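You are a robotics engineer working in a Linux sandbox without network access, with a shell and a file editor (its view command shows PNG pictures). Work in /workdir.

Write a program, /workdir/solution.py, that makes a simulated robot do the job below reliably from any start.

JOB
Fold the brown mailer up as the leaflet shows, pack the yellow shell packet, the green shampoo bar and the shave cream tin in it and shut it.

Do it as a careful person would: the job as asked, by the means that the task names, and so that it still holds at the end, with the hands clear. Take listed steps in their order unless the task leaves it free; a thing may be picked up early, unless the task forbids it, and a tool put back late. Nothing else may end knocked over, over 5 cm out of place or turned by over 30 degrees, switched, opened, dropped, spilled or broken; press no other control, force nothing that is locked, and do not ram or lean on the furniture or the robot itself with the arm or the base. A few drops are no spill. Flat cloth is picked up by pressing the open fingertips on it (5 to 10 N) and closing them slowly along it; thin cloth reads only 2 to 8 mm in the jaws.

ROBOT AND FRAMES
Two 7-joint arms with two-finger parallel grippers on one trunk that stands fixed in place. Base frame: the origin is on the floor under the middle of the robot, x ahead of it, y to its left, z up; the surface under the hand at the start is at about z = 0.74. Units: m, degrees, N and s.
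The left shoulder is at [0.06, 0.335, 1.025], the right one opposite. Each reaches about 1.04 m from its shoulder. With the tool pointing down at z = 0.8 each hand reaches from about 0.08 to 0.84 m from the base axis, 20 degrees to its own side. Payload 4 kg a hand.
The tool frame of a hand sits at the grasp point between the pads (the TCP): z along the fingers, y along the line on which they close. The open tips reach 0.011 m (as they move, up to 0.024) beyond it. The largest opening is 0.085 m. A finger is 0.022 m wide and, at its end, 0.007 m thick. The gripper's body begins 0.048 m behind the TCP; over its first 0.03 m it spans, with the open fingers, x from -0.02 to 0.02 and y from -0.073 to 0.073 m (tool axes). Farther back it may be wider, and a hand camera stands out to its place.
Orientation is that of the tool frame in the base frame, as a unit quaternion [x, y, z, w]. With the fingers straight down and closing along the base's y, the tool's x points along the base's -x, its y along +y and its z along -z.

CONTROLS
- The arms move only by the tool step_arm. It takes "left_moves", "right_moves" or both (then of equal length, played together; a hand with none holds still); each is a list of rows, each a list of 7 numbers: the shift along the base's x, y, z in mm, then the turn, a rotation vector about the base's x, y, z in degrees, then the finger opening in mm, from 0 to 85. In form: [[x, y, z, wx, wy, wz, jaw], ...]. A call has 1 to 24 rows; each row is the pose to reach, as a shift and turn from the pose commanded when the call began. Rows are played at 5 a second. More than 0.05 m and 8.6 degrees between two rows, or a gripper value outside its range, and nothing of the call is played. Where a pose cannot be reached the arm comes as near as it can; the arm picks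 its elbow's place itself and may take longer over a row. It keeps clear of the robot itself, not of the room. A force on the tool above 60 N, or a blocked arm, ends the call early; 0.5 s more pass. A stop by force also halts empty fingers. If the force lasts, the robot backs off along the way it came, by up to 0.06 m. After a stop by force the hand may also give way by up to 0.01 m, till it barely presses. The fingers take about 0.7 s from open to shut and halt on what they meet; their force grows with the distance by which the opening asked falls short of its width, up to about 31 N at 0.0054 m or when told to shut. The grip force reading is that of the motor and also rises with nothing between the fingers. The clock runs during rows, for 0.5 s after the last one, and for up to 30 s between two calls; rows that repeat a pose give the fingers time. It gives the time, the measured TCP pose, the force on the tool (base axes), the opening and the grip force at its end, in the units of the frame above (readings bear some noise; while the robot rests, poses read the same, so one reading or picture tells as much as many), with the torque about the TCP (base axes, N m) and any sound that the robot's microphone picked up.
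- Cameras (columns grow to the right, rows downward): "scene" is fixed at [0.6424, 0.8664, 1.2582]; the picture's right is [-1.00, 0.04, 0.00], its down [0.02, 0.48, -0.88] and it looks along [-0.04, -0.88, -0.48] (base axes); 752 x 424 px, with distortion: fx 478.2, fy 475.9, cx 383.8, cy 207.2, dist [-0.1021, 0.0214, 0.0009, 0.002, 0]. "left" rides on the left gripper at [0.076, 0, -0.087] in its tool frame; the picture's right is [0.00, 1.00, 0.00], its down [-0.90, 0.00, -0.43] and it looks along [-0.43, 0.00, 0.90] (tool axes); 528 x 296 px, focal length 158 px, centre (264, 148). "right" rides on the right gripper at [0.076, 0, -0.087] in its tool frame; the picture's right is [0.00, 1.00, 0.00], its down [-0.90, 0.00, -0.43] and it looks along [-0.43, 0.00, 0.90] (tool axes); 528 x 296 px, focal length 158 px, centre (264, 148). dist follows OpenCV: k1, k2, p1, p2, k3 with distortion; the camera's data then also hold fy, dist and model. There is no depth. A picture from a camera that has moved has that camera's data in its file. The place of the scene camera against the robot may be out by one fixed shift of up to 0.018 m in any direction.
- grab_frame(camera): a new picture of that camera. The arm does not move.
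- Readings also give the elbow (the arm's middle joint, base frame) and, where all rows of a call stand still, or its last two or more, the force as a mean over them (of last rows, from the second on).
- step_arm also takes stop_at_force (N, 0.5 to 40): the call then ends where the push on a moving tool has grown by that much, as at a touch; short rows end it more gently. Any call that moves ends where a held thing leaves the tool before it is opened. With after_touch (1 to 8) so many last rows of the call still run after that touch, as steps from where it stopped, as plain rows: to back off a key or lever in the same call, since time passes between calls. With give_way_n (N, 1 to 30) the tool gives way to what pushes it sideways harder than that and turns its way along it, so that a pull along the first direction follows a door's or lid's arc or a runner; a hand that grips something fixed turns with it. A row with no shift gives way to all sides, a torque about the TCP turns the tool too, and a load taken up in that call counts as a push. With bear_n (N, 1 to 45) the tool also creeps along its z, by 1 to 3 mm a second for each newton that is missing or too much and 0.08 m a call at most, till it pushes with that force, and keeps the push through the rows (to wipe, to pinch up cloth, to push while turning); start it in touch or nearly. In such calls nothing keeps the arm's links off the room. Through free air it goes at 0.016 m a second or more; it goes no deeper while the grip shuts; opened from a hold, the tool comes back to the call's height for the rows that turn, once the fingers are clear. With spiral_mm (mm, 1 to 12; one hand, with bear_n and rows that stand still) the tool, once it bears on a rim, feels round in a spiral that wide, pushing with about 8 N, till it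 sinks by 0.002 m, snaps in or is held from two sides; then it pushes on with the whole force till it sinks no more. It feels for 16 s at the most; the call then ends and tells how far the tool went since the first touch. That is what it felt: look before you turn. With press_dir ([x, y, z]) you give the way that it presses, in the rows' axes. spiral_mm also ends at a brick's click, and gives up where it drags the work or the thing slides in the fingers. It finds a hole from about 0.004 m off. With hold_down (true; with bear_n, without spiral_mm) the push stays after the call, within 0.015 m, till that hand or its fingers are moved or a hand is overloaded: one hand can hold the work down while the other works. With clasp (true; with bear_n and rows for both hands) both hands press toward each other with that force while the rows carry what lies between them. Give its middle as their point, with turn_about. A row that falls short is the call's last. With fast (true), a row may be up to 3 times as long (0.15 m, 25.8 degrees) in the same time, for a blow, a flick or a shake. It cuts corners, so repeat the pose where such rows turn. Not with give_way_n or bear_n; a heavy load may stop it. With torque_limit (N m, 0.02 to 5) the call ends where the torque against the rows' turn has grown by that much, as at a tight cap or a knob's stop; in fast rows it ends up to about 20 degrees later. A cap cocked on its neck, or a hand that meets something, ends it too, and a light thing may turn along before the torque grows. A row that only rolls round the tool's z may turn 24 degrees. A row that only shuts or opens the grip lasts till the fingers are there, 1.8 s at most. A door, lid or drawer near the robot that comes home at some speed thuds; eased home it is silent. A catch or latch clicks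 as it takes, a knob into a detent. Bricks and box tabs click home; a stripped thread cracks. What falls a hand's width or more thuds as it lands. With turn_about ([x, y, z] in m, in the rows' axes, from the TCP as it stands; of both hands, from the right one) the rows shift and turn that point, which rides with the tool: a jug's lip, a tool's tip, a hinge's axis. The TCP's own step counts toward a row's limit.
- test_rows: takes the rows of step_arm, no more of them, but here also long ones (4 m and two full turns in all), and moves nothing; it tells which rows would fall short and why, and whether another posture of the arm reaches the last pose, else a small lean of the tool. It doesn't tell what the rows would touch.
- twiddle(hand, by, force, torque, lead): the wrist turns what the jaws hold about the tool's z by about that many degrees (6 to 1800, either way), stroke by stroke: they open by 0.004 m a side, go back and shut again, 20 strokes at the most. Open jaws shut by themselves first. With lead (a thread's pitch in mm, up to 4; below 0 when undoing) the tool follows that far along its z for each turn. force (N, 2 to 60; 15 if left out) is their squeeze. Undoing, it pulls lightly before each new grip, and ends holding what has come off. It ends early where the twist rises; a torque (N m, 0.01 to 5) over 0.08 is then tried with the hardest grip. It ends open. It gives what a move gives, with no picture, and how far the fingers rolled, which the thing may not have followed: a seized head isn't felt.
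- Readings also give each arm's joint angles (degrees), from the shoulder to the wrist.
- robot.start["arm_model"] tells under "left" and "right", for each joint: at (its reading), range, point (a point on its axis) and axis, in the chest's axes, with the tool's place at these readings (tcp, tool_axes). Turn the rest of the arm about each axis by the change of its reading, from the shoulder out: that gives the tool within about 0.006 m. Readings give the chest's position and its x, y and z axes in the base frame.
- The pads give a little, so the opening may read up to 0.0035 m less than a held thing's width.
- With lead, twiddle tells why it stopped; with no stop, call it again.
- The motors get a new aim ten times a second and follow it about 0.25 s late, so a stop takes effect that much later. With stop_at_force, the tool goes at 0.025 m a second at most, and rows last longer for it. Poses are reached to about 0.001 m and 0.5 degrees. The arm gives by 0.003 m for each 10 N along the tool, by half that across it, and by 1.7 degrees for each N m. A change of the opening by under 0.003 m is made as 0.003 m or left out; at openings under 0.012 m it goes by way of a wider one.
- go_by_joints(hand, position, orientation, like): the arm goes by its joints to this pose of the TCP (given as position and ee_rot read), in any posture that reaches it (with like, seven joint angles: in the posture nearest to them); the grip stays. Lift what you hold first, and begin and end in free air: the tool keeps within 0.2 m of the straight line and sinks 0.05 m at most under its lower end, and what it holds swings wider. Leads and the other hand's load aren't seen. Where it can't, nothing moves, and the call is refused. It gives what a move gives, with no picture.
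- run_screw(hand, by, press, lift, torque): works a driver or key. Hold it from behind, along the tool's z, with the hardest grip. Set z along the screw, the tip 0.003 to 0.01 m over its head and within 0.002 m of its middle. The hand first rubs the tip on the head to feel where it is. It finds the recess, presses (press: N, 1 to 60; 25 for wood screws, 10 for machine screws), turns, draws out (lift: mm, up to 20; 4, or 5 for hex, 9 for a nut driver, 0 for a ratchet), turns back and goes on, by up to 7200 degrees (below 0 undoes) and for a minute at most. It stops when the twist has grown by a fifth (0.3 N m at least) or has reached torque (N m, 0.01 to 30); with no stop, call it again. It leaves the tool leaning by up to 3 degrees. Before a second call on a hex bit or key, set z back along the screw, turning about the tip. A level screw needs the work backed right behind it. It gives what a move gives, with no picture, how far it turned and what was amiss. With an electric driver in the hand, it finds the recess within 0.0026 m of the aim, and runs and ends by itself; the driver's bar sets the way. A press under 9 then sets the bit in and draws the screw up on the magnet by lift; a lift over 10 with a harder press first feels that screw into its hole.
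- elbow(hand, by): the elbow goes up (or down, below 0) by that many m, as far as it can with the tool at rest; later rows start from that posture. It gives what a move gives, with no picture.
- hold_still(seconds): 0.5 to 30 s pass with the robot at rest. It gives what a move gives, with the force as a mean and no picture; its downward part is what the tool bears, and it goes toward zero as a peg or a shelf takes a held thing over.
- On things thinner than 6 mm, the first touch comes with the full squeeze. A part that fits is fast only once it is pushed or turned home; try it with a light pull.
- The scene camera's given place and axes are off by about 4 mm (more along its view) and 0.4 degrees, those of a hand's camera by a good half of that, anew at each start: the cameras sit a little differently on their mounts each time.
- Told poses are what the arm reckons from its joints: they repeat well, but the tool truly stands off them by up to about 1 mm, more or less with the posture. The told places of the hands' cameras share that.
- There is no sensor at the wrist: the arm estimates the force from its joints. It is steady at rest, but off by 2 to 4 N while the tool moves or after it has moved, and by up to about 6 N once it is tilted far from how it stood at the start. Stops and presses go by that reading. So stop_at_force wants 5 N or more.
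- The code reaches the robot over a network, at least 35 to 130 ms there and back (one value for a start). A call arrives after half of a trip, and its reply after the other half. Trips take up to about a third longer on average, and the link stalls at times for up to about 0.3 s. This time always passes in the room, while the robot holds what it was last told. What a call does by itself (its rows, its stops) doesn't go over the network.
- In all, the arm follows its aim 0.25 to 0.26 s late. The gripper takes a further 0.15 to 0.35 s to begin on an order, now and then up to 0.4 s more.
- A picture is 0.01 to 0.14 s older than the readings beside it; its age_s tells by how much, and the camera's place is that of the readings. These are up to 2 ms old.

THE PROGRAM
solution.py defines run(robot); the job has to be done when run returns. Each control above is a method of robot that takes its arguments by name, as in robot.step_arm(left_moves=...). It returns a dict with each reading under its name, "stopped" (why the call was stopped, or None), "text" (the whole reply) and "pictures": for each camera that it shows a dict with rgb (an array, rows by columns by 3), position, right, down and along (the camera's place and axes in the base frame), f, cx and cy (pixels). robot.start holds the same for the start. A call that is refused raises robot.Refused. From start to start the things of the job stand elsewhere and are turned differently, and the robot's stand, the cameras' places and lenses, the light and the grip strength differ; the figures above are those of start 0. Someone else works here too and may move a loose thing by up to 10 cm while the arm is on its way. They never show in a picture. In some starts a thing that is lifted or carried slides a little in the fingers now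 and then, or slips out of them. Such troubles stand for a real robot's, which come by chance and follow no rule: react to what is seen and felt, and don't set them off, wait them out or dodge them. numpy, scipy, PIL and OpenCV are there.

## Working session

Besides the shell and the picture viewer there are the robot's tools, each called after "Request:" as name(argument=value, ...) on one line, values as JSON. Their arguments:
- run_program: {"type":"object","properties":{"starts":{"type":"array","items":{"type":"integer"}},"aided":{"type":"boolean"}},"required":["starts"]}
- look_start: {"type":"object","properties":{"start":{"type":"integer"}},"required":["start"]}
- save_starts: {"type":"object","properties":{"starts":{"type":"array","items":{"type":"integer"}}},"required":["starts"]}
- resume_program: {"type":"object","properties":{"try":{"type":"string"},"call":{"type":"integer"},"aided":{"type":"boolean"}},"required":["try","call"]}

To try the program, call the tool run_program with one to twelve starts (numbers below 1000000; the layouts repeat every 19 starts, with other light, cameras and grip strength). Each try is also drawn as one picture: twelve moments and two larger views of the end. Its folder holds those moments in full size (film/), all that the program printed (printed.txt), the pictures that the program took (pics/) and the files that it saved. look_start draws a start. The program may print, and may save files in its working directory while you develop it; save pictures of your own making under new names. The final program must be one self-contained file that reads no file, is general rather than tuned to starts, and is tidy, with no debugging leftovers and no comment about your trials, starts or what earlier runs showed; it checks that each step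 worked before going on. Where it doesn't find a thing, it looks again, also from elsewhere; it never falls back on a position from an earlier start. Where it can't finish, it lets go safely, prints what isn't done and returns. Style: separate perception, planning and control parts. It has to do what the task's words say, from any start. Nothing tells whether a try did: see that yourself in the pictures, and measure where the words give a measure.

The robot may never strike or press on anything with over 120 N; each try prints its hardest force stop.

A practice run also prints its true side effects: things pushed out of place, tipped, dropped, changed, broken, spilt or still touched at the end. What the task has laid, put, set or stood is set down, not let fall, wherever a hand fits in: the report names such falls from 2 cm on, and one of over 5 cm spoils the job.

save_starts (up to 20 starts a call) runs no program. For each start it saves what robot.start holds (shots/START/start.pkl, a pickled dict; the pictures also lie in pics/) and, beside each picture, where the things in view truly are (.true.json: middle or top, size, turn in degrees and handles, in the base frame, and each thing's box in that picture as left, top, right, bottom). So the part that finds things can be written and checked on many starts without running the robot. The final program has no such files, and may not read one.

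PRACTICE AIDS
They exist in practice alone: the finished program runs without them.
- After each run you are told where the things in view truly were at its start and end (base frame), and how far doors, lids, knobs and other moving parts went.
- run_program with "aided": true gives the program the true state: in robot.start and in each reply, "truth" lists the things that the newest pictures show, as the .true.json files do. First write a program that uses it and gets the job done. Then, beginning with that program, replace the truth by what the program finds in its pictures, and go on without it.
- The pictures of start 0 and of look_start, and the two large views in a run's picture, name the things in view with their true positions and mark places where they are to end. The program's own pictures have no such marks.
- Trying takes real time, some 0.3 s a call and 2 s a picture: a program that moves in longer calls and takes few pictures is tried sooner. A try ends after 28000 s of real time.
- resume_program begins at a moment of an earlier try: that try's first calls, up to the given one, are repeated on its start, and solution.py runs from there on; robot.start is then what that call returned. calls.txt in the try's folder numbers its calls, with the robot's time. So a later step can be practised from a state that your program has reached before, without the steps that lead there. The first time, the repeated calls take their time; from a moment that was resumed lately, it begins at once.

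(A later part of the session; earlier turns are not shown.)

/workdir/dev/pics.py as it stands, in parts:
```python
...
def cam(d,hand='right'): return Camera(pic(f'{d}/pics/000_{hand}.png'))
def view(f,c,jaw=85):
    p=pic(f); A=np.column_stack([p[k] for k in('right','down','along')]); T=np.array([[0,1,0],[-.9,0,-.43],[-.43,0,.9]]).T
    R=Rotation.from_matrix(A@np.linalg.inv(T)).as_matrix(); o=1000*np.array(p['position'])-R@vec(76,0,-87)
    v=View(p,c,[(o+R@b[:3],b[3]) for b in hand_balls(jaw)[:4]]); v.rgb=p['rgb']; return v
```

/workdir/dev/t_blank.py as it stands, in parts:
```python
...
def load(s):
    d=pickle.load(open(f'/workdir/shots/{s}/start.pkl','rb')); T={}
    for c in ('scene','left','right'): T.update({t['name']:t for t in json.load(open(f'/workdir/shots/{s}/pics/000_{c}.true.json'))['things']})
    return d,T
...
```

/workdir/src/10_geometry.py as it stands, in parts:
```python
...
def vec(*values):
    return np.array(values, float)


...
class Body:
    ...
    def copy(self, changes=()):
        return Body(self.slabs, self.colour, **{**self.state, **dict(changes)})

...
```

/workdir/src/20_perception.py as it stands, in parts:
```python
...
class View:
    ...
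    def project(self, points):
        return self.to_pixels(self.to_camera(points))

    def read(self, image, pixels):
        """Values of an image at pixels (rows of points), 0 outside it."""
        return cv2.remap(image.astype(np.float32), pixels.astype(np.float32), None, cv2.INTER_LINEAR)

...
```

```bash
cd /workdir; wc -l src/*; cat src/20_perception.py
```

```text
  214 src/10_geometry.py
  399 src/20_perception.py
  527 src/30_planning.py
  263 src/40_control.py
  629 src/50_job.py
 2032 total

# ======================================================================================
# Perception
# ======================================================================================

BALL = np.array([rot(Z, turn) @ rot(Y, tilt) @ X for turn in range(0, 360, 30) for tilt in range(-75, 90, 30)])
MOUNT = tuple(f'mount {axis}' for axis in ('x', 'y', 'z', 'rx', 'ry', 'rz'))


def ramp(value, low, high):
    return np.clip((value - low) / (high - low), 0, 1)


class Camera:
    """What is learnt about one camera: its colour cast and how far it sits off its told place."""

    def __init__(self, picture):
        rgb = picture['rgb'].reshape(-1, 3).astype(float)
        rgb = rgb[(rgb.min(1) > 90) & (rgb.max(1) < 245)]
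        chroma = np.log(rgb[:, :2] / rgb[:, 1:])
        grey = np.median(chroma[np.abs(chroma).sum(1) < 0.3], axis=0)
        for radius in (0.08, 0.05, 0.03):
            grey = np.median(chroma[np.linalg.norm(chroma - grey, axis=1) < radius], axis=0)
        self.gain = np.exp([-grey[0], 0, grey[1]]).astype(np.float32)
        self.state = dict.fromkeys(MOUNT, 0.0)


class View:
    """One picture: its projection, and maps of how far each pixel has each colour of interest."""

    NEAR = 15.0

    def __init__(self, picture, camera, blockers=()):
        self.camera = camera
        self.position = 1000 * np.asarray(picture['position'])
        self.told_axes = np.column_stack([picture[k] for k in ('right', 'down', 'along')])
        self.focal = picture['f']
        self.centre = vec(picture['cx'], picture['cy']) - 0.5
        self.height, self.width = picture['rgb'].shape[:2]
        self.remount()
        rgb = cv2.GaussianBlur(picture['rgb'].astype(np.float32), (0, 0), 0.6) * camera.gain + 6
        red, green, blue = rgb.transpose(2, 0, 1)
        warm, yellow = np.log(red / green), np.log(green / blue)
        tan = yellow + 0.5 * warm
        plain = (np.abs(warm) < 0.07) & (np.abs(yellow) < 0.1)
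        grey = np.percentile(green[plain], 75) if plain.any() else 160.0
        dark = (green < 0.47 * max(grey, 140)) & (cv2.blur(tan, (3, 3)) < 0.13)
        self.known = ~self.robot_mask(dark, blockers)
        self.light = green / grey
        neutral = ramp(np.hypot(warm, yellow), 0.2, 0.1)
        self.shade = {
            'card': np.minimum(tan, 0.45) / 0.3 * ramp(warm, 0.0, 0.05),
            'yellow': ramp(yellow - warm, 0.08, 0.5) * ramp(warm, -0.06, 0.0),
            'green': ramp(-warm, 0.0, 0.2) * ramp(yellow, 0.04, 0.14),
            'white': cv2.morphologyEx(ramp(self.light, 0.7, 1.5) * neutral, cv2.MORPH_CLOSE, np.ones((5, 5))),
            'grey': ramp(self.light, 0.3, 0.6) * neutral,
            'board': ramp(self.light, 0.85, 0.6) * ramp(warm, 0.03, 0.1)}
        self._votes = {}

    def robot_mask(self, dark, blockers):
        """Where the robot hides the scene: the balls given, and what is dark and joins them or the gripper."""
        blocked = np.zeros(dark.shape, np.uint8)
        for centre, radius in blockers:
            ball = self.to_camera(centre) + radius * BALL
            pixels = self.to_pixels(ball[ball[:, 2] > self.NEAR])
            if len(pixels) > 2:
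                cv2.fillConvexPoly(blocked, cv2.convexHull(np.round(pixels).astype(np.int32)), 1)
        labels = cv2.connectedComponents(blocked | dark)[1]
        robot = np.isin(labels, np.union1d(labels[-1], labels[blocked > 0])) & (labels > 0)
        return cv2.dilate(robot.astype(np.uint8), np.ones((3, 3), np.uint8)) > 0

    def remount(self):
        mount = vec(*self.camera.state.values())
        self.origin = self.position + self.told_axes @ mount[:3]
        self.axes = self.told_axes @ turned(mount[3:])

    def to_camera(self, points):
        return (np.asarray(points, float) - self.origin) @ self.axes

    def to_pixels(self, points):
        return points[..., :2] / np.maximum(points[..., 2:], 1.0) * self.focal + self.centre

    def project(self, points):
        return self.to_pixels(self.to_camera(points))

    def read(self, image, pixels):
        """Values of an image at pixels (rows of points), 0 outside it."""
        return cv2.remap(image.astype(np.float32), pixels.astype(np.float32), None, cv2.INTER_LINEAR)

    def in_front(self, polygon):
        """The part of a polygon in camera coordinates that lies before the lens."""
        kept = []
        for a, b in zip(polygon, np.roll(polygon, -1, 0)):
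            if a[2] >= self.NEAR:
                kept.append(a)
            if (a[2] >= self.NEAR) != (b[2] >= self.NEAR):
                kept.append(a + (b - a) * (self.NEAR - a[2]) / (b[2] - a[2]))
        return np.array(kept).reshape(-1, 3)

    def silhouette(self, body, scale):
        """The body's mask in this picture, enlarged by scale."""
        mask = np.zeros((int(self.height * scale), int(self.width * scale)), np.uint8)
        for corners in body.corners():
            points = self.to_camera(corners)
            count = len(points) // 2
            faces = [points[:count], points[count:]]
            if scale > 1 or len(body.slabs) == 1:
                faces += [points[[i, (i + 1) % count, count + (i + 1) % count, count + i]] for i in range(count)]
            for face in faces:
                if face[:, 2].min() < self.NEAR:
                    face = self.in_front(face)
                if len(face):
                    pixels = (self.to_pixels(face) + 0.5) * scale - 0.5
                    cv2.fillPoly(mask, [np.round(pixels * 8).astype(np.int32)], 1, shift=3)
        return mask

    def votes(self, colour, scale):
        """Per pixel: 1 for that colour, -1 for any other, 0 where the robot hides the scene."""
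        if (colour, scale) not in self._votes:
            votes = (2 * ramp(self.shade[colour], 0.45, 0.75) - 1) * self.known
            size = (int(self.width * scale), int(self.height * scale))
            self._votes[colour, scale] = cv2.resize(votes.astype(np.float32), size, interpolation=cv2.INTER_AREA)
        return self._votes[colour, scale]


def coverage(body, views, scale=0.5):
    """Pixels of the body's colour inside its silhouettes, less those of other colours."""
    return sum(float(view.votes(body.colour, scale)[view.silhouette(body, scale) > 0].sum())
               for view in views) / scale ** 2


def climb(body, views, steps, rounds=4, scale=0.25):
    """Pattern search for the best coverage over the named parts of the state."""
    best = coverage(body, views, scale)
    for level in range(rounds):
        improved = True
        while improved:
            improved = False
            for name, step in steps.items():
                for sign in (1, -1):
                    trial = body.copy({name: body.state[name] + sign * step / 2 ** level})
                    score = coverage(trial, views, scale)
                    if score > best + 1:
                        body, best, improved = trial, score, True
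    return best, body


def scan(body, views, name, angles, expected):
    """The angle of one hinge that explains the pictures best; the expected one where they do not tell."""
    return max([expected, *angles], key=lambda angle: coverage(body.copy({name: angle}), views)
               - 4 * min(abs(angle - expected), 30))


class Outline:
    """Points of a body that lie on its silhouette in one view, matched to the picture's edges."""

    def __init__(self, body, view, search):
        self.view = view
        slabs = body.slabs.values()
        self.slab = np.concatenate([[i] * len(slab.samples) for i, slab in enumerate(slabs)])
        self.local = np.vstack([slab.samples for slab in slabs])
        along, outward = (np.vstack([getattr(slab, k) for slab in slabs]) for k in ('along', 'outward'))
        points = self.placed(body)
        pixels = view.project(points)
        tangent = view.project(self.placed(body, along)) - pixels
        length = np.linalg.norm(tangent, axis=1, keepdims=True)
        normal = tangent[:, ::-1] * (1, -1) / np.maximum(length, 1e-6)
        normal *= np.sign(((view.project(self.placed(body, outward)) - pixels) * normal).sum(1, keepdims=True))
        keep = (view.to_camera(points)[:, 2] > 2 * view.NEAR) & (length[:, 0] > 0.15)

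        def across(offsets):
            return pixels[:, None] + normal[:, None] * np.asarray(offsets, float)[:, None]
        filled = view.read(view.silhouette(body, 3), (across([-3, -1.5, 0.6, 2, 4]) + 0.5) * 3 - 0.5)
        keep &= (filled[:, :2].min(1) > 0.9) & (filled[:, 2:].max(1) < 0.3)
        keep &= view.read(view.known, across([-3, -1, 1, 3])).min(1) > 0.99

        offsets = np.arange(-search - 2, search + 2.25, 0.5)
        profile = view.read(view.shade[body.colour], across(offsets)) / body.state['level']
        profile[view.read(view.known, across(offsets)) < 0.99] = np.nan
        windows = np.lib.stride_tricks.sliding_window_view(profile, 9, axis=1)
        inside, outside = windows[..., :4].mean(2), windows[..., 5:].mean(2)
        drop = np.nan_to_num((inside - outside) * (inside > 0.55))
        best = np.clip((drop * (1 - 0.3 * np.abs(offsets[4:-4]) / search)).argmax(1), 1, drop.shape[1] - 2)
        before, peak, after = (drop[np.arange(len(best)), best + i] for i in (-1, 0, 1))
        shift = np.clip(0.5 * (before - after) / np.minimum(before - 2 * peak + after, -1e-6), -1, 1)
        self.slab, self.local, self.normal = self.slab[keep], self.local[keep], normal[keep]
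        self.found = (peak > 0.22)[keep]
        self.target = (pixels + normal * (offsets[best + 4] + 0.5 * shift)[:, None])[keep]

    def placed(self, body, shift=0.0):
        frames = list(body.frames().values())[1:]
        axes, origins = (np.array([frame[i] for frame in frames])[self.slab] for i in (0, 1))
        return np.einsum('nij,nj->ni', axes, self.local + shift) + origins

    def misfit(self, body):
        self.view.remount()
        return ((self.view.project(self.placed(body)) - self.target) * self.normal).sum(1)


Fit = namedtuple('Fit', 'body agreement count')


def refine(body, views, spreads, cameras=(), searches=(7, 5, 3, 2)):
    """Fits the named parts of the body's state, and the cameras' mounts, to the silhouette edges.

    spreads says how far each part may be off. The result tells what share of the expected edge
    points the pictures confirm, and how many these are.
    """
    body = body.copy()
    free = [(body.state, name, spread, body.state[name]) for name, spread in spreads.items()]
    for camera in cameras:
        free += [(camera.state, name, spread, 0.0) for name, spread in zip(MOUNT, (2.5, 2.5, 3, 0.3, 0.3, 0.3))]
    stiffness = np.diag([entry[2] ** -2.0 for entry in free])
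    for search in searches:
        outlines = [Outline(body, view, search) for view in views]
        found = np.concatenate([outline.found for outline in outlines])

        def misfit():
            return np.concatenate([outline.misfit(body) for outline in outlines])
        error, slopes = misfit(), []
        for state, name, _, _ in free:
            state[name] += 0.05
            slopes.append((misfit() - error) / 0.05)
            state[name] -= 0.05
        slopes = np.array(slopes).T
        drift = vec(*(state[name] - prior for state, name, _, prior in free))
        step = np.zeros(len(free))
        for width in search * vec(1, 0.6, 0.4, 0.3, 0.25):
            weight = found / (1 + ((error + slopes @ step) / width) ** 2) ** 2 / 1.5
            information = slopes.T @ (slopes * weight[:, None]) + stiffness
            step = -np.linalg.solve(information, slopes.T @ (weight * error) + stiffness @ drift)
        for (state, name, _, _), change in zip(free, step):
            state[name] += change
        error = misfit()
    confirmed = int((found & (np.abs(error) < 1.3)).sum())
    return Fit(body, confirmed / max(len(found), 1), confirmed)


class Plan:
    """The pictures laid out on a level plane, as seen from above."""

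    CELL = 3.0
    LOW, HIGH = vec(100, -650), vec(950, 700)

    def __init__(self, views, height):
        xs, ys = (np.arange(low, high, self.CELL) for low, high in zip(self.LOW, self.HIGH))
        self.points = np.stack([*np.meshgrid(xs, ys, indexing='ij'), np.full((len(xs), len(ys)), height)], -1)
        self.seen = []
        for view in views:
            local = view.to_camera(self.points)
            pixels = view.to_pixels(local)
            weight = view.read(view.known, pixels) * (local[..., 2] > view.NEAR)
            self.seen.append((view, pixels, weight * (300 / np.linalg.norm(local, axis=-1)) ** 4))

    def mean(self, image_of):
        """The mean of a map over the views that show each cell, the nearest counting most."""
        total = sum(weight for _, _, weight in self.seen)
        return sum(weight * view.read(image_of(view), pixels)
                   for view, pixels, weight in self.seen) / np.maximum(total, 1e-6)

    def place(self, index):
        return self.LOW + self.CELL * np.asarray(index, float)

    def distance(self, point):
        return np.linalg.norm(self.points[..., :2] - point[:2], axis=-1)

    def match(self, image, body, yaws, allowed=True):
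        """The flat body where the image is brightest in it and darkest around it, and that contrast."""
        outlines = [slab.outline for slab in body.slabs.values()]
        half = int(np.linalg.norm(np.vstack(outlines), axis=1).max() / self.CELL) + 6
        padded = np.pad(image.astype(np.float32), half)
        best = (-np.inf,)
        for yaw in yaws:
            stamp = np.zeros((2 * half + 1,) * 2, np.float32)
            for outline in outlines:
                cells = (outline @ rot(Z, yaw)[:2, :2].T / self.CELL + half)[:, ::-1]
                cv2.fillPoly(stamp, [np.round(cells).astype(np.int32)], 1.0)
            ring = cv2.dilate(stamp, np.ones((9, 9), np.uint8)) - cv2.dilate(stamp, np.ones((3, 3), np.uint8))
            score = cv2.matchTemplate(padded, stamp / stamp.sum() - ring / ring.sum(), cv2.TM_CCORR) * allowed
            index = np.unravel_index(score.argmax(), score.shape)
            best = max(best, (float(score[index]), *self.place(index), yaw))
        return best[0], body.copy(zip(PLACE, best[1:]))


PLACE = {'x': 15, 'y': 15, 'yaw': 8}


def find_blank(views):
    plan = Plan(views, TABLE + CARD)
    card = plan.mean(lambda view: view.votes('card', 1)) / 2
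    contrast, blank = plan.match(card, Body(mailer_panels(), 'card'), range(-180, 180, 4))
    fit = refine(blank, views, PLACE)
    return fit.body if contrast > 0.35 and fit.agreement > 0.4 else None


def hinge_range(name):
    ranges = {'ear': (-60, 110), 'lid': (-12, 90), 'wall': (0, 90)}
    low, high = ranges.get(name.split()[-1], (0, 120))
    return np.arange(low, high + 1, 6.0)


def search_mailer(mailer, views):
    """The mailer, in its known shape, where it covers the most card within a hand's length."""
    offsets = np.arange(-120, 121, 30)
    moved = [mailer.copy({'x': mailer.state['x'] + x, 'y': mailer.state['y'] + y}) for x in offsets for y in offsets]
    moved.sort(key=lambda body: -coverage(body, views, 0.25))
    return max((climb(body, views, {'x': 16, 'y': 16, 'yaw': 12}) for body in moved[:3]), key=lambda best: best[0])[1]


def track_mailer(mailer, views, doubtful):
    """Fits the mailer anew. The doubtful hinges may stand far from where they are believed to."""
    def fitted(body):
        for name in doubtful:
            body = body.copy({name: scan(body, views, name, hinge_range(name), body.state[name])})
        free = {name: 5 for name in body.slabs if body.state[name] or name in doubtful}
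        return refine(body, views, {**PLACE, **free})
    fit = fitted(mailer)
    if fit.agreement < 0.6:
        elsewhere = fitted(search_mailer(mailer, views))
        if elsewhere.agreement > fit.agreement + 0.1 and elsewhere.count > fit.count:
            return elsewhere
    return fit


def find_table_edge(views):
    """The x at which the dark floor gives way to the table top."""
    plan = Plan(views, TABLE)
    light = plan.mean(lambda view: np.minimum(view.light, 1.0))
    card = plan.mean(lambda view: view.votes('card', 1)) > 0
    step = (light[4:] - light[:-4]) * (light[:-4] > 0.05) * ~card[4:]
    ahead = plan.points[2:-2, 0, 0]
    return ahead[np.argmax(np.clip(step, 0, 0.3)[:, np.abs(plan.points[0, :, 1]) < 400].sum(1) * (ahead < 480))]


def good_body(good, floor, **state):
    """What shows of a good in its own colour: all of it, or the label on a tin's lid and more or less of its rim."""
    shown = 0.5 if good.round else good.height
    return Body({'good': Slab(good.outline, shown)}, good.colour, z=floor + good.height - shown, **state)


def fit_good(body, views, searches, **spreads):
    """Fits a good's place and the other parts named to its edges; None if the pictures do not bear it out."""
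    fit = refine(body, views, {'x': 10, 'y': 10, 'yaw': 10, **spreads}, searches=searches)
    return fit.body if fit.agreement > 0.5 and fit.count >= 10 else None


def find_good(good, views, floor, near=None, radius=0.0):
    """A good that lies flat at the height floor, and within radius of near if that is given."""
    plan = Plan(views, floor + good.height)
    image = plan.mean(lambda view: view.shade[good.colour])
    yaws = [0] if good.round else range(-90, 90, 6)
    contrast, body = plan.match(image, good_body(good, floor), yaws, near is None or plan.distance(near) < radius)
    body.state['level'] = min(1.2 * image[plan.distance(body.origin) < 18].mean(), 1.0)
    return fit_good(body, views, (5, 3, 2), size=0.04) if contrast > 0.22 else None


def same_place(before, body):
    return body is not None and np.linalg.norm(body.origin - before.origin) < 12


def find_patch(view, colour, mailer, height, region):
    """The middle, in the mailer's frame, of the largest patch of a colour at a height within a region of that frame.

    Unlike a fit of its outline, this also finds a good that leans on something or is partly hidden.
    """
    plan = Plan([view], TABLE + height)
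    points = mailer.to_own(plan.points)
    within = ((points[..., :2] > region[0]) & (points[..., :2] < region[1])).all(-1)
    shown = plan.mean(lambda view: view.shade[colour]) > 0.5
    labels = cv2.connectedComponents((shown & within).astype(np.uint8))[1]
    sizes = np.bincount(labels.ravel(), minlength=2)[1:] * plan.CELL ** 2
    return points[labels == sizes.argmax() + 1].mean(0) if sizes.max() > 400 else None


def find_inside(good, view, mailer, pile):
    """The top of a good in the mailer, on the pile or beside it. In the shade there, a white label looks grey."""
    colour, corner = 'grey' if good.colour == 'white' else good.colour, vec(FLOOR_X - 12, FLOOR_Y - 3)
    top = find_patch(view, colour, mailer, pile + good.height, (-corner, corner))
    if top is not None and abs(top[0]) > 40:
        return find_patch(view, colour, mailer, CARD + good.height, (-corner, corner))
    return top


def find_beside(good, view, mailer):
    """The top of a good that lies or leans against the right side wall."""
    return find_patch(view, good.colour, mailer, good.height, (vec(FLOOR_X + 5, -100), vec(190, 60)))


def find_board(views):
    """The dark board under the coloured goods, which count as part of it."""
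    floor = TABLE + BOARD.thickness
    lying = [body for body in (find_good(good, views, floor) for good in GOODS[:2]) if body]
    if not lying:
        return None
    plan = Plan(views, floor)
    image = plan.mean(lambda view: np.max([view.shade[colour] for colour in ('board', 'yellow', 'green')], 0))
    contrast, board = plan.match(image, Body({'board': BOARD}, 'board'), range(-90, 90, 3),
                                 plan.distance(lying[-1].origin) < 120)
    return board if contrast > 0.3 else None
```

```bash
cd /workdir; cat dev/pics.py; cat tmp/t9.py; cat tmp/t12.py; ls shots | wc -l; ls shots/1000 shots/1000/pics; cat shots/1000/pics/000_left.true.json | head -60
```

```text
"""views from saved pics of a run (own open fingers as blockers)"""
import sys,json
_a=sys.argv; sys.argv=['x']
exec(open('/workdir/dev/looks.py').read().split("if __name__")[0]); sys.argv=_a
def pic(f):
    j=json.load(open(f[:-3]+'json')); j['rgb']=cv2.imread(f)[...,::-1].copy(); return j
def cam(d,hand='right'): return Camera(pic(f'{d}/pics/000_{hand}.png'))
def view(f,c,jaw=85):
    p=pic(f); A=np.column_stack([p[k] for k in('right','down','along')]); T=np.array([[0,1,0],[-.9,0,-.43],[-.43,0,.9]]).T
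    R=Rotation.from_matrix(A@np.linalg.inv(T)).as_matrix(); o=1000*np.array(p['position'])-R@vec(76,0,-87)
    v=View(p,c,[(o+R@b[:3],b[3]) for b in hand_balls(jaw)[:4]]); v.rgb=p['rgb']; return v
import sys; sys.argv=['x']
exec(open('/workdir/dev/looks.py').read().split("if __name__")[0])
from multiprocessing import Pool
_r=refine; last={}
def refine(*a,**k):
    f=_r(*a,**k); last['f']=f; return f
def one(fn):
    d,V=loadlook(fn,None); g=[g for g in GOODS if g.name==d['good']][0]; last.clear()
    b=find_good(g,V,*d['args'][0],**d['args'][1]); t=d['things'].get(g.name)
    if not t: return None
    e=b and np.r_[(np.array(t['centre'])*1000-b.origin)[:2],0 if g.round else wrap(t['yaw']-b.state['yaw'],180)]
    return fn[14:-9],g.colour,e,last and round(last['f'].agreement,2),b and round(b.state['size'],2)
with Pool(8) as P: R=[r for r in P.map(one,sorted(glob.glob('/workdir/runs/04[5678]_start*/look*good.pkl'))) if r]
for c in ('yellow','green','white'):
    E=np.array([r[2] for r in R if r[1]==c and r[2] is not None]); A=[r[3] for r in R if r[1]==c and r[2] is not None]
    print(c,len(E),np.percentile(np.abs(E),[50,95,100],axis=0).T.tolist(),np.percentile(A,[0,5,50]).round(2).tolist())
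for r in R:
    if (r[2] is None and r[3]) or (r[2] is not None and (r[3]<.7 or np.abs(r[2]).max()>3)): print(*r)
exec(open('/workdir/dev/pics.py').read())
d='/workdir/runs/052_start77123'; c=cam(d); print(c.gain*100)
T={'yellow':(595,-305),'green':(523,-339),'white':(451,-374)}
rows=[]
for n in (348,350):
    v=view(f'{d}/pics/{n}_right.png',c); V=[v]; row=[v.rgb]
    for g in GOODS:
        floor=748; plan=Plan(V,floor+g.height); image=plan.mean(lambda v:v.shade[g.colour])
        k,b=plan.match(image,good_body(g,floor),range(-90,90,6),plan.distance(vec(523,-339))<230)
        b.state['level']=min(1.2*image[plan.distance(b.origin)<18].mean(),1)
        f=refine(b,V,{'x':10,'y':10,'size':.04,'yaw':10},searches=(5,3,2))
        u,w=v.project(vec(*T[g.colour],765)).round().astype(int); px=np.median(v.rgb[w-8:w+9,u-8:u+9].reshape(-1,3),0)
        q=px*c.gain+6
        print(n,g.colour,round(k,2),b.origin,round(b.state['level'],2),round(f.agreement,2),f.count,px,np.log(q[:2]/q[1:])*100)
        if g.colour!='white': row.append(draw(v,f.body,1,True))
    rows.append(row)
save(rows)
199
shots/1000:
pics
start.pkl

shots/1000/pics:
000_left.json
000_left.png
000_left.true.json
000_right.json
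000_right.png
000_right.true.json
000_scene.json
000_scene.png
000_scene.true.json
{"time_s": 0.0, "things": [{"name": "brown mailer", "centre": [0.478, 0.145, 0.741], "size": [0.196, 0.118, 0.003], "yaw": -90.0, "tilt": 0, "foot_top_z": [0.74, 0.743], "box": [220, 100, 300, 145]}, {"name": "yellow shell packet", "centre": [0.511, -0.251, 0.756], "size": [0.1, 0.052, 0.017], "yaw": 84.0, "tilt": 0, "foot_top_z": [0.748, 0.765], "box": [83, 126, 133, 149]}, {"name": "brown mailer inside", "top": [0.482, 0.145, 0.743], "size": [0.152, 0.091], "yaw": -90.0}, {"name": "green shampoo bar", "centre": [0.591, -0.259, 0.756], "size": [0.075, 0.045, 0.016], "yaw": 84.0, "tilt": 0, "foot_top_z": [0.748, 0.764], "box": [100, 154, 135, 173]}, {"name": "shave cream tin", "centre": [0.671, -0.267, 0.756], "size": [0.054, 0.054, 0.016], "yaw": 84.0, "tilt": 0, "foot_top_z": [0.748, 0.764], "box": [114, 177, 137, 194]}, {"name": "brown mailer front wall", "centre": [0.384, 0.145, 0.741], "moves": "turns", "axis": [0.01, 1.0, 0.0], "pivot": [0.419, 0.145, 0.741], "now": 0.0, "shut_open": [90.0, 0.0], "box": [218, 68, 302, 101]}, {"name": "brown mailer left front ear", "centre": [0.386, 0.267, 0.741], "handles": [[0.39, 0.287, 0.741]], "moves": "turns", "axis": [1.0, -0.01, 0.0], "pivot": [0.384, 0.24, 0.741], "now": -0.0, "shut_open": [90.0, 0.0], "box": [299, 70, 324, 99]}, {"name": "brown goods board", "centre": [0.591, -0.259, 0.744], "size": [0.14, 0.25, 0.008], "yaw": 84.0, "tilt": 0, "foot_top_z": [0.74, 0.748], "box": [79, 117, 155, 197]}, {"name": "brown mailer left outer wall", "centre": [0.479, 0.279, 0.741], "moves": "turns", "axis": [1.0, -0.01, 0.0], "pivot": [0.479, 0.243, 0.741], "now": -0.0, "shut_open": [90.0, 0.0], "box": [295, 100, 329, 145]}, {"name": "brown mailer right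 front ear", "centre": [0.384, 0.024, 0.741], "handles": [[0.388, 0.003, 0.741]], "moves": "turns", "axis": [-1.0, 0.01, 0.0], "pivot": [0.382, 0.05, 0.741], "now": -0.0, "shut_open": [90.0, 0.0], "box": [195, 69, 221, 99]}, {"name": "brown mailer back wall", "centre": [0.573, 0.144, 0.741], "moves": "turns", "axis": [-0.01, -1.0, 0.0], "pivot": [0.537, 0.144, 0.741], "now": -0.0, "shut_open": [90.0, 0.0], "box": [226, 144, 294, 166]}, {"name": "brown mailer right outer wall", "centre": [0.477, 0.011, 0.741], "moves": "turns", "axis": [-1.0, 0.01, 0.0], "pivot": [0.478, 0.046, 0.741], "now": -0.0, "shut_open": [90.0, 0.0], "box": [191, 99, 225, 145]}, {"name": "brown mailer left wall top", "centre": [0.479, 0.318, 0.741], "moves": "turns", "axis": [1.0, -0.01, 0.0], "pivot": [0.479, 0.314, 0.741], "now": 0.0, "shut_open": [90.0, 0.0], "box": [321, 102, 331, 144]}, {"name": "brown mailer left back ear", "centre": [0.572, 0.265, 0.741], "handles": [[0.568, 0.286, 0.741]], "moves": "turns", "axis": [1.0, -0.01, 0.0], "pivot": [0.574, 0.239, 0.741], "now": 0.0, "shut_open": [90.0, 0.0], "box": [292, 145, 313, 166]}, {"name": "brown mailer right wall top", "centre": [0.477, -0.028, 0.741], "moves": "turns", "axis": [-1.0, 0.01, 0.0], "pivot": [0.477, -0.025, 0.741], "now": 0.0, "shut_open": [90.0, 0.0], "box": [189, 101, 199, 143]}, {"name": "brown mailer right back ear", "centre": [0.571, 0.023, 0.741], "handles": [[0.567, 0.002, 0.741]], "moves": "turns", "axis": [-1.0, 0.01, 0.0], "pivot": [0.573, 0.049, 0.741], "now": 0.0, "shut_open": [90.0, 0.0], "box": [207, 145, 228, 165]}]}
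```

```bash
cd /workdir; cat dev/looks.py | head -60; cat > tmp/c1.py <<'E'
exec(open('/workdir/dev/pics.py').read())
import os,pickle
rows=[]
for s in sorted(os.listdir('/workdir/shots'),key=int):
    d=f'/workdir/shots/{s}'
    for hand in('left','right'):
        f=f'{d}/pics/000_{hand}.png'; c=cam(d,hand); v=view(f,c)
        T={t['name']:t for t in json.load(open(f[:-3]+'true.json'))['things']}
        for name,key,r in(('yellow shell packet','Y',18),('green shampoo bar','G',15),('shave cream tin','W',12),('brown mailer','C',45)):
            if name not in T: continue
            t=T[name]; p=vec(*t['centre'][:2],t['foot_top_z'][1])*1000
            g=np.array([[x,y,0] for x in np.linspace(-r,r,9) for y in np.linspace(-r,r,9)])
            px=v.project(p+g).round().astype(int)
            ok=(px[:,0]>=0)&(px[:,0]<528)&(px[:,1]>=0)&(px[:,1]<296)
            px=px[ok]; px=px[v.known[px[:,1],px[:,0]]]
            if len(px)<60: continue
            raw=np.median(v.rgb[px[:,1],px[:,0]],0)
            rows.append((int(s),hand,key,raw,c.gain.copy()))
pickle.dump(rows,open('/workdir/tmp/c1.pkl','wb'))
import collections
for key in 'YGWC':
    R=[r for r in rows if r[2]==key]
    q=np.array([r[3]*r[4]+6 for r in R]); ch=np.log(q[:,:2]/q[:,1:])
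    print(key,len(R),'warm',np.percentile(ch[:,0],[0,1,5,50,95,99,100]).round(2).tolist(),'yellow',np.percentile(ch[:,1],[0,1,5,50,95,99,100]).round(2).tolist(),'g',np.percentile([r[3][1] for r in R],[0,5,50,95,100]).tolist())
G=np.log(np.array([r[4] for r in rows])); print(np.percentile(G,[0,5,50,95,100],axis=0).T.round(2).tolist())
E
python3 tmp/c1.py
```

```text
import pickle,glob,sys,numpy as np
exec(''.join(open(f).read() for f in sorted(glob.glob('/workdir/src/*.py'))))
np.set_printoptions(precision=1,suppress=True,linewidth=220)
def loadlook(run,n):
    f=run if n is None else glob.glob(f'/workdir/runs/{run}/look{n:03d}_*.pkl')[0]
    d=pickle.load(open(f,'rb')); V=[]
    for pic,bl,gain,st in d['views']:
        pic=dict(pic,rgb=cv2.imdecode(pic['rgb'],1)); c=Camera.__new__(Camera); c.gain=gain; c.state=st
        v=View(pic,c,bl); v.rgb=pic['rgb']; V.append(v)
    return d,V
def draw(v,b,k=1.5,maps=False):
    im=cv2.resize(v.rgb if not maps else (np.dstack([v.shade[b.colour].clip(0,1)]*2+[~v.known])*255).astype(np.uint8),None,fx=k,fy=k,interpolation=cv2.INTER_CUBIC)
    if not maps: im[cv2.resize(v.known.astype(np.uint8),None,fx=k,fy=k)==0]//=np.array([1,1,1],np.uint8)
    o=Outline(b,v,2); P=v.project(o.placed(b)); e=o.misfit(b)
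    for p,f,ee in zip(P,o.found,e): cv2.circle(im,tuple(np.round((p+.5)*k-.5).astype(int)),1,(0,255,0) if f and abs(ee)<1.3 else (255,0,0),-1)
    return im
def save(rows): cv2.imwrite('/workdir/tmp/a.png',np.vstack([np.hstack(r) for r in rows])[...,::-1])
if __name__=='__main__':
    rows=[]
    for a in sys.argv[1:]:
        if a[0]=='-': continue
        run,n=a.split(':'); d,V=loadlook(run,int(n)); b=Body(mailer_panels(),'card',**d['result'])
        rows.append([draw(v,b,1.3) for v in V])
        if '-m' in sys.argv: rows.append([draw(v,b,1.3,True) for v in V])
    save(rows)
Y 383 warm [-0.09, -0.05, -0.01, 0.12, 0.15, 0.16, 0.17] yellow [0.19, 0.39, 0.46, 0.63, 0.73, 0.74, 0.76] g [110.0, 155.0, 192.0, 238.0, 255.0]
G 390 warm [-0.23, -0.23, -0.22, -0.2, -0.16, -0.13, -0.05] yellow [0.1, 0.18, 0.21, 0.26, 0.3, 0.32, 0.34] g [114.0, 149.0, 183.0, 235.0999999999999, 255.0]
W 385 warm [-0.1, -0.08, -0.05, 0.01, 0.03, 0.04, 0.05] yellow [-0.11, -0.08, -0.04, 0.03, 0.06, 0.07, 0.08] g [134.0, 173.0, 218.0, 255.0, 255.0]
C 385 warm [-0.07, 0.1, 0.12, 0.14, 0.15, 0.16, 0.17] yellow [0.16, 0.19, 0.21, 0.23, 0.25, 0.26, 0.27] g [105.0, 127.2, 154.0, 190.0, 255.0]
[[-0.17, -0.1, -0.05, 0.01, 0.09], [0.0, 0.0, 0.0, 0.0, 0.0], [-0.02, 0.02, 0.08, 0.14, 0.19]]
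```

```bash
cd /workdir; cat > tmp/c2.py <<'E'
import pickle,numpy as np
np.set_printoptions(precision=2,suppress=True,linewidth=220)
rows=pickle.load(open('/workdir/tmp/c1.pkl','rb'))
def ch(r):
    q=r[3]*r[4]+6; return np.log(q[:2]/q[1:])
for key,k,s in(('Y',0,1),('G',0,-1),('G',1,1),('C',0,1),('W',0,1)):
    R=sorted([r for r in rows if r[2]==key],key=lambda r:s*ch(r)[k])[:14 if key=='Y' else 6]
    print(key)
    for r in R: print(' ',r[0],r[1],r[3].astype(int),ch(r),r[4])
E
python3 tmp/c2.py
```

```text
Y
  1018 right [255 253 137] [-0.09  0.48] [0.91 1.   1.12]
  1075 left [255 254 138] [-0.07  0.48] [0.93 1.   1.12]
  1123 right [255 252 151] [-0.07  0.41] [0.92 1.   1.1 ]
  1043 left [255 254 131] [-0.06  0.53] [0.94 1.   1.13]
  1095 left [255 254 157] [-0.05  0.39] [0.94 1.   1.08]
  1005 left [255 243 124] [-0.05  0.51] [0.9  1.   1.16]
  1097 right [255 254 141] [-0.05  0.48] [0.95 1.   1.1 ]
  77123 right [255 255 187] [-0.05  0.21] [0.95 1.   1.1 ]
  77123 left [255 255 190] [-0.04  0.19] [0.95 1.   1.11]
  1048 left [255 253 135] [-0.04  0.54] [0.95 1.   1.07]
  1043 right [255 235 123] [-0.04  0.47] [0.89 1.   1.17]
  1094 left [255 249 150] [-0.04  0.42] [0.94 1.   1.07]
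  1091 right [255 244 122] [-0.03  0.54] [0.92 1.   1.14]
  1115 right [255 223 107] [-0.03  0.52] [0.85 1.   1.21]
G
  77123 left [253 254 192] [-0.05  0.17] [0.95 1.   1.11]
  1075 left [253 255 204] [-0.08  0.1 ] [0.93 1.   1.12]
  77123 right [244 255 195] [-0.09  0.17] [0.95 1.   1.1 ]
  3 left [193 232 164] [-0.12  0.3 ] [1.06 1.   1.03]
  11 left [218 248 167] [-0.13  0.31] [0.99 1.   1.08]
  1156 right [223 255 201] [-0.14  0.19] [0.99 1.   1.05]
G
  1075 left [253 255 204] [-0.08  0.1 ] [0.93 1.   1.12]
  77123 right [244 255 195] [-0.09  0.17] [0.95 1.   1.1 ]
  77123 left [253 254 192] [-0.05  0.17] [0.95 1.   1.11]
  1171 right [207 234 186] [-0.16  0.17] [0.96 1.   1.05]
  1088 right [158 183 144] [-0.2   0.18] [0.94 1.   1.06]
  1045 right [162 186 136] [-0.2   0.18] [0.94 1.   1.13]
C
  1075 left [255 255 192] [-0.07  0.16] [0.93 1.   1.12]
  1156 right [245 234 185] [0.04 0.18] [0.99 1.   1.05]
  1156 left [237 226 179] [0.07 0.19] [1.02 1.   1.04]
  77123 right [193 166 122] [0.1 0.2] [0.95 1.   1.1 ]
  14 right [145 128  95] [0.1  0.21] [0.98 1.   1.08]
  1145 right [177 143 100] [0.1  0.23] [0.9  1.   1.12]
W
  1005 left [255 255 239] [-0.1  -0.08] [0.9  1.   1.16]
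  1018 right [255 254 235] [-0.09 -0.04] [0.91 1.   1.12]
  1093 right [255 255 243] [-0.09 -0.07] [0.91 1.   1.12]
  1005 right [255 254 228] [-0.08 -0.02] [0.91 1.   1.14]
  10 right [255 254 236] [-0.08  0.01] [0.92 1.   1.07]
  1023 right [240 245 240] [-0.08 -0.08] [0.94 1.   1.11]
```

```bash
cd /workdir; cat > tmp/c3.py <<'E'
import cv2,numpy as np,sys
S=sys.argv[1:]
rows=[np.hstack([cv2.imread(f'/workdir/shots/{s}/pics/000_{h}.png') for h in('left','right')]+[cv2.resize(cv2.imread(f'/workdir/shots/{s}/pics/000_scene.png'),(525,296))]) for s in S]
cv2.imwrite('/workdir/tmp/a.png',np.vstack(rows))
E
python3 tmp/c3.py 1075 77123 1156 1018
```

```text
(no output)
```

View /workdir/tmp/a.png

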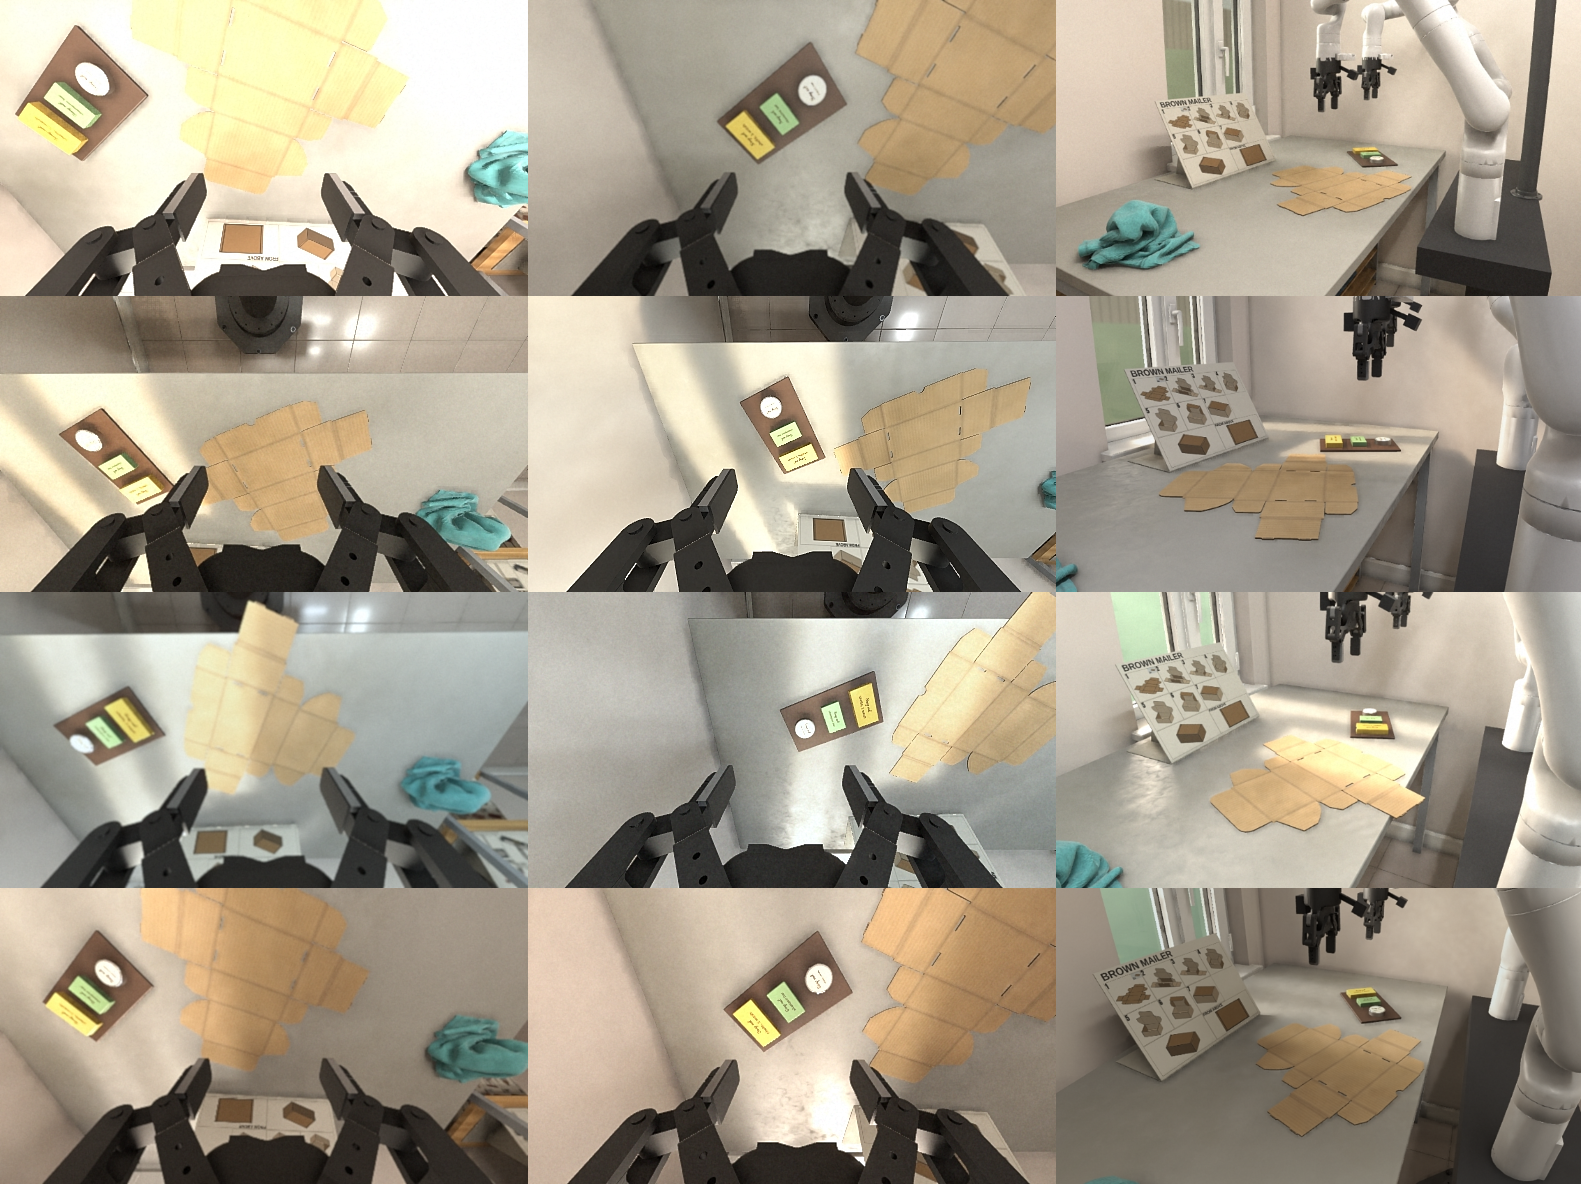

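```bash
cd /workdir; cat > tmp/c4.py <<'E'
import cv2,numpy as np,glob
fs=sorted(glob.glob('/workdir/runs/052_start77123/pics/*_right.png'))
print(len(fs))
fs=fs[:3]+fs[-4:]+[f'/workdir/shots/{s}/pics/000_{h}.png' for s,h in((1075,'left'),(1156,'left'),(1156,'right'),(1018,'right'),(1023,'right'),(1123,'right'))]
for f in fs:
    im=cv2.GaussianBlur(cv2.imread(f)[...,::-1].astype(np.float32),(0,0),0.6).reshape(-1,3)
    print(f[-32:],*[np.percentile(im,p,axis=0).round().astype(int) for p in(50,90,99,99.7,99.95)])
a=[cv2.imread(f) for f in fs[3:7]]
cv2.imwrite('/workdir/tmp/a.png',np.vstack([np.hstack(a[:2]),np.hstack(a[2:])]))
E
python3 tmp/c4.py; grep -n "find_good\|find_board\|find_inside\|find_beside\|find_blank\|find_patch\|\.shade\|\.light\|Camera(" src/30_planning.py src/40_control.py src/50_job.py
```

```text
64
52_start77123/pics/000_right.png [183 175 164] [247 236 210] [255 254 231] [255 255 251] [255 255 255]
52_start77123/pics/007_right.png [162 150 119] [218 210 182] [231 234 203] [238 245 237] [240 248 245]
52_start77123/pics/010_right.png [184 167 136] [252 243 209] [255 255 232] [255 255 239] [255 255 254]
52_start77123/pics/449_right.png [166 163 152] [244 236 208] [255 255 255] [255 255 255] [255 255 255]
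52_start77123/pics/451_right.png [142 126  96] [182 182 171] [247 241 213] [252 248 220] [255 255 227]
52_start77123/pics/452_right.png [135 120  91] [174 173 163] [236 229 203] [241 238 210] [250 253 216]
52_start77123/pics/454_right.png [167 166 155] [191 193 185] [255 254 230] [255 255 234] [255 255 237]
dir/shots/1075/pics/000_left.png [254 246 197] [255 255 254] [255 255 255] [255 255 255] [255 255 255]
dir/shots/1156/pics/000_left.png [160 163 151] [227 224 197] [240 242 234] [243 248 246] [248 255 255]
ir/shots/1156/pics/000_right.png [172 168 155] [237 231 205] [250 252 244] [251 254 253] [253 255 255]
ir/shots/1018/pics/000_right.png [187 164 135] [232 207 184] [255 254 242] [255 255 254] [255 255 255]
ir/shots/1023/pics/000_right.png [172 159 136] [229 212 187] [255 245 225] [255 252 233] [255 255 248]
ir/shots/1123/pics/000_right.png [222 195 176] [255 250 224] [255 255 254] [255 255 255] [255 255 255]
src/50_job.py:22:        self.cameras = {hand: Camera(robot.start['pictures'][hand]) for hand in self.hands.arms}
src/50_job.py:171:            blank = find_blank(views)
src/50_job.py:175:                self.board, self.table_edge = find_board(views), find_table_edge(views)
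src/50_job.py:418:        body = find_good(good, views, TABLE + BOARD.thickness, near, radius)
src/50_job.py:420:            body = find_good(good, views, TABLE, body.origin, 25)
src/50_job.py:436:                top = find_beside(good, self.view('right'), self.mailer)
src/50_job.py:536:            top = find_inside(good, self.view('right'), self.mailer, self.pile())
```

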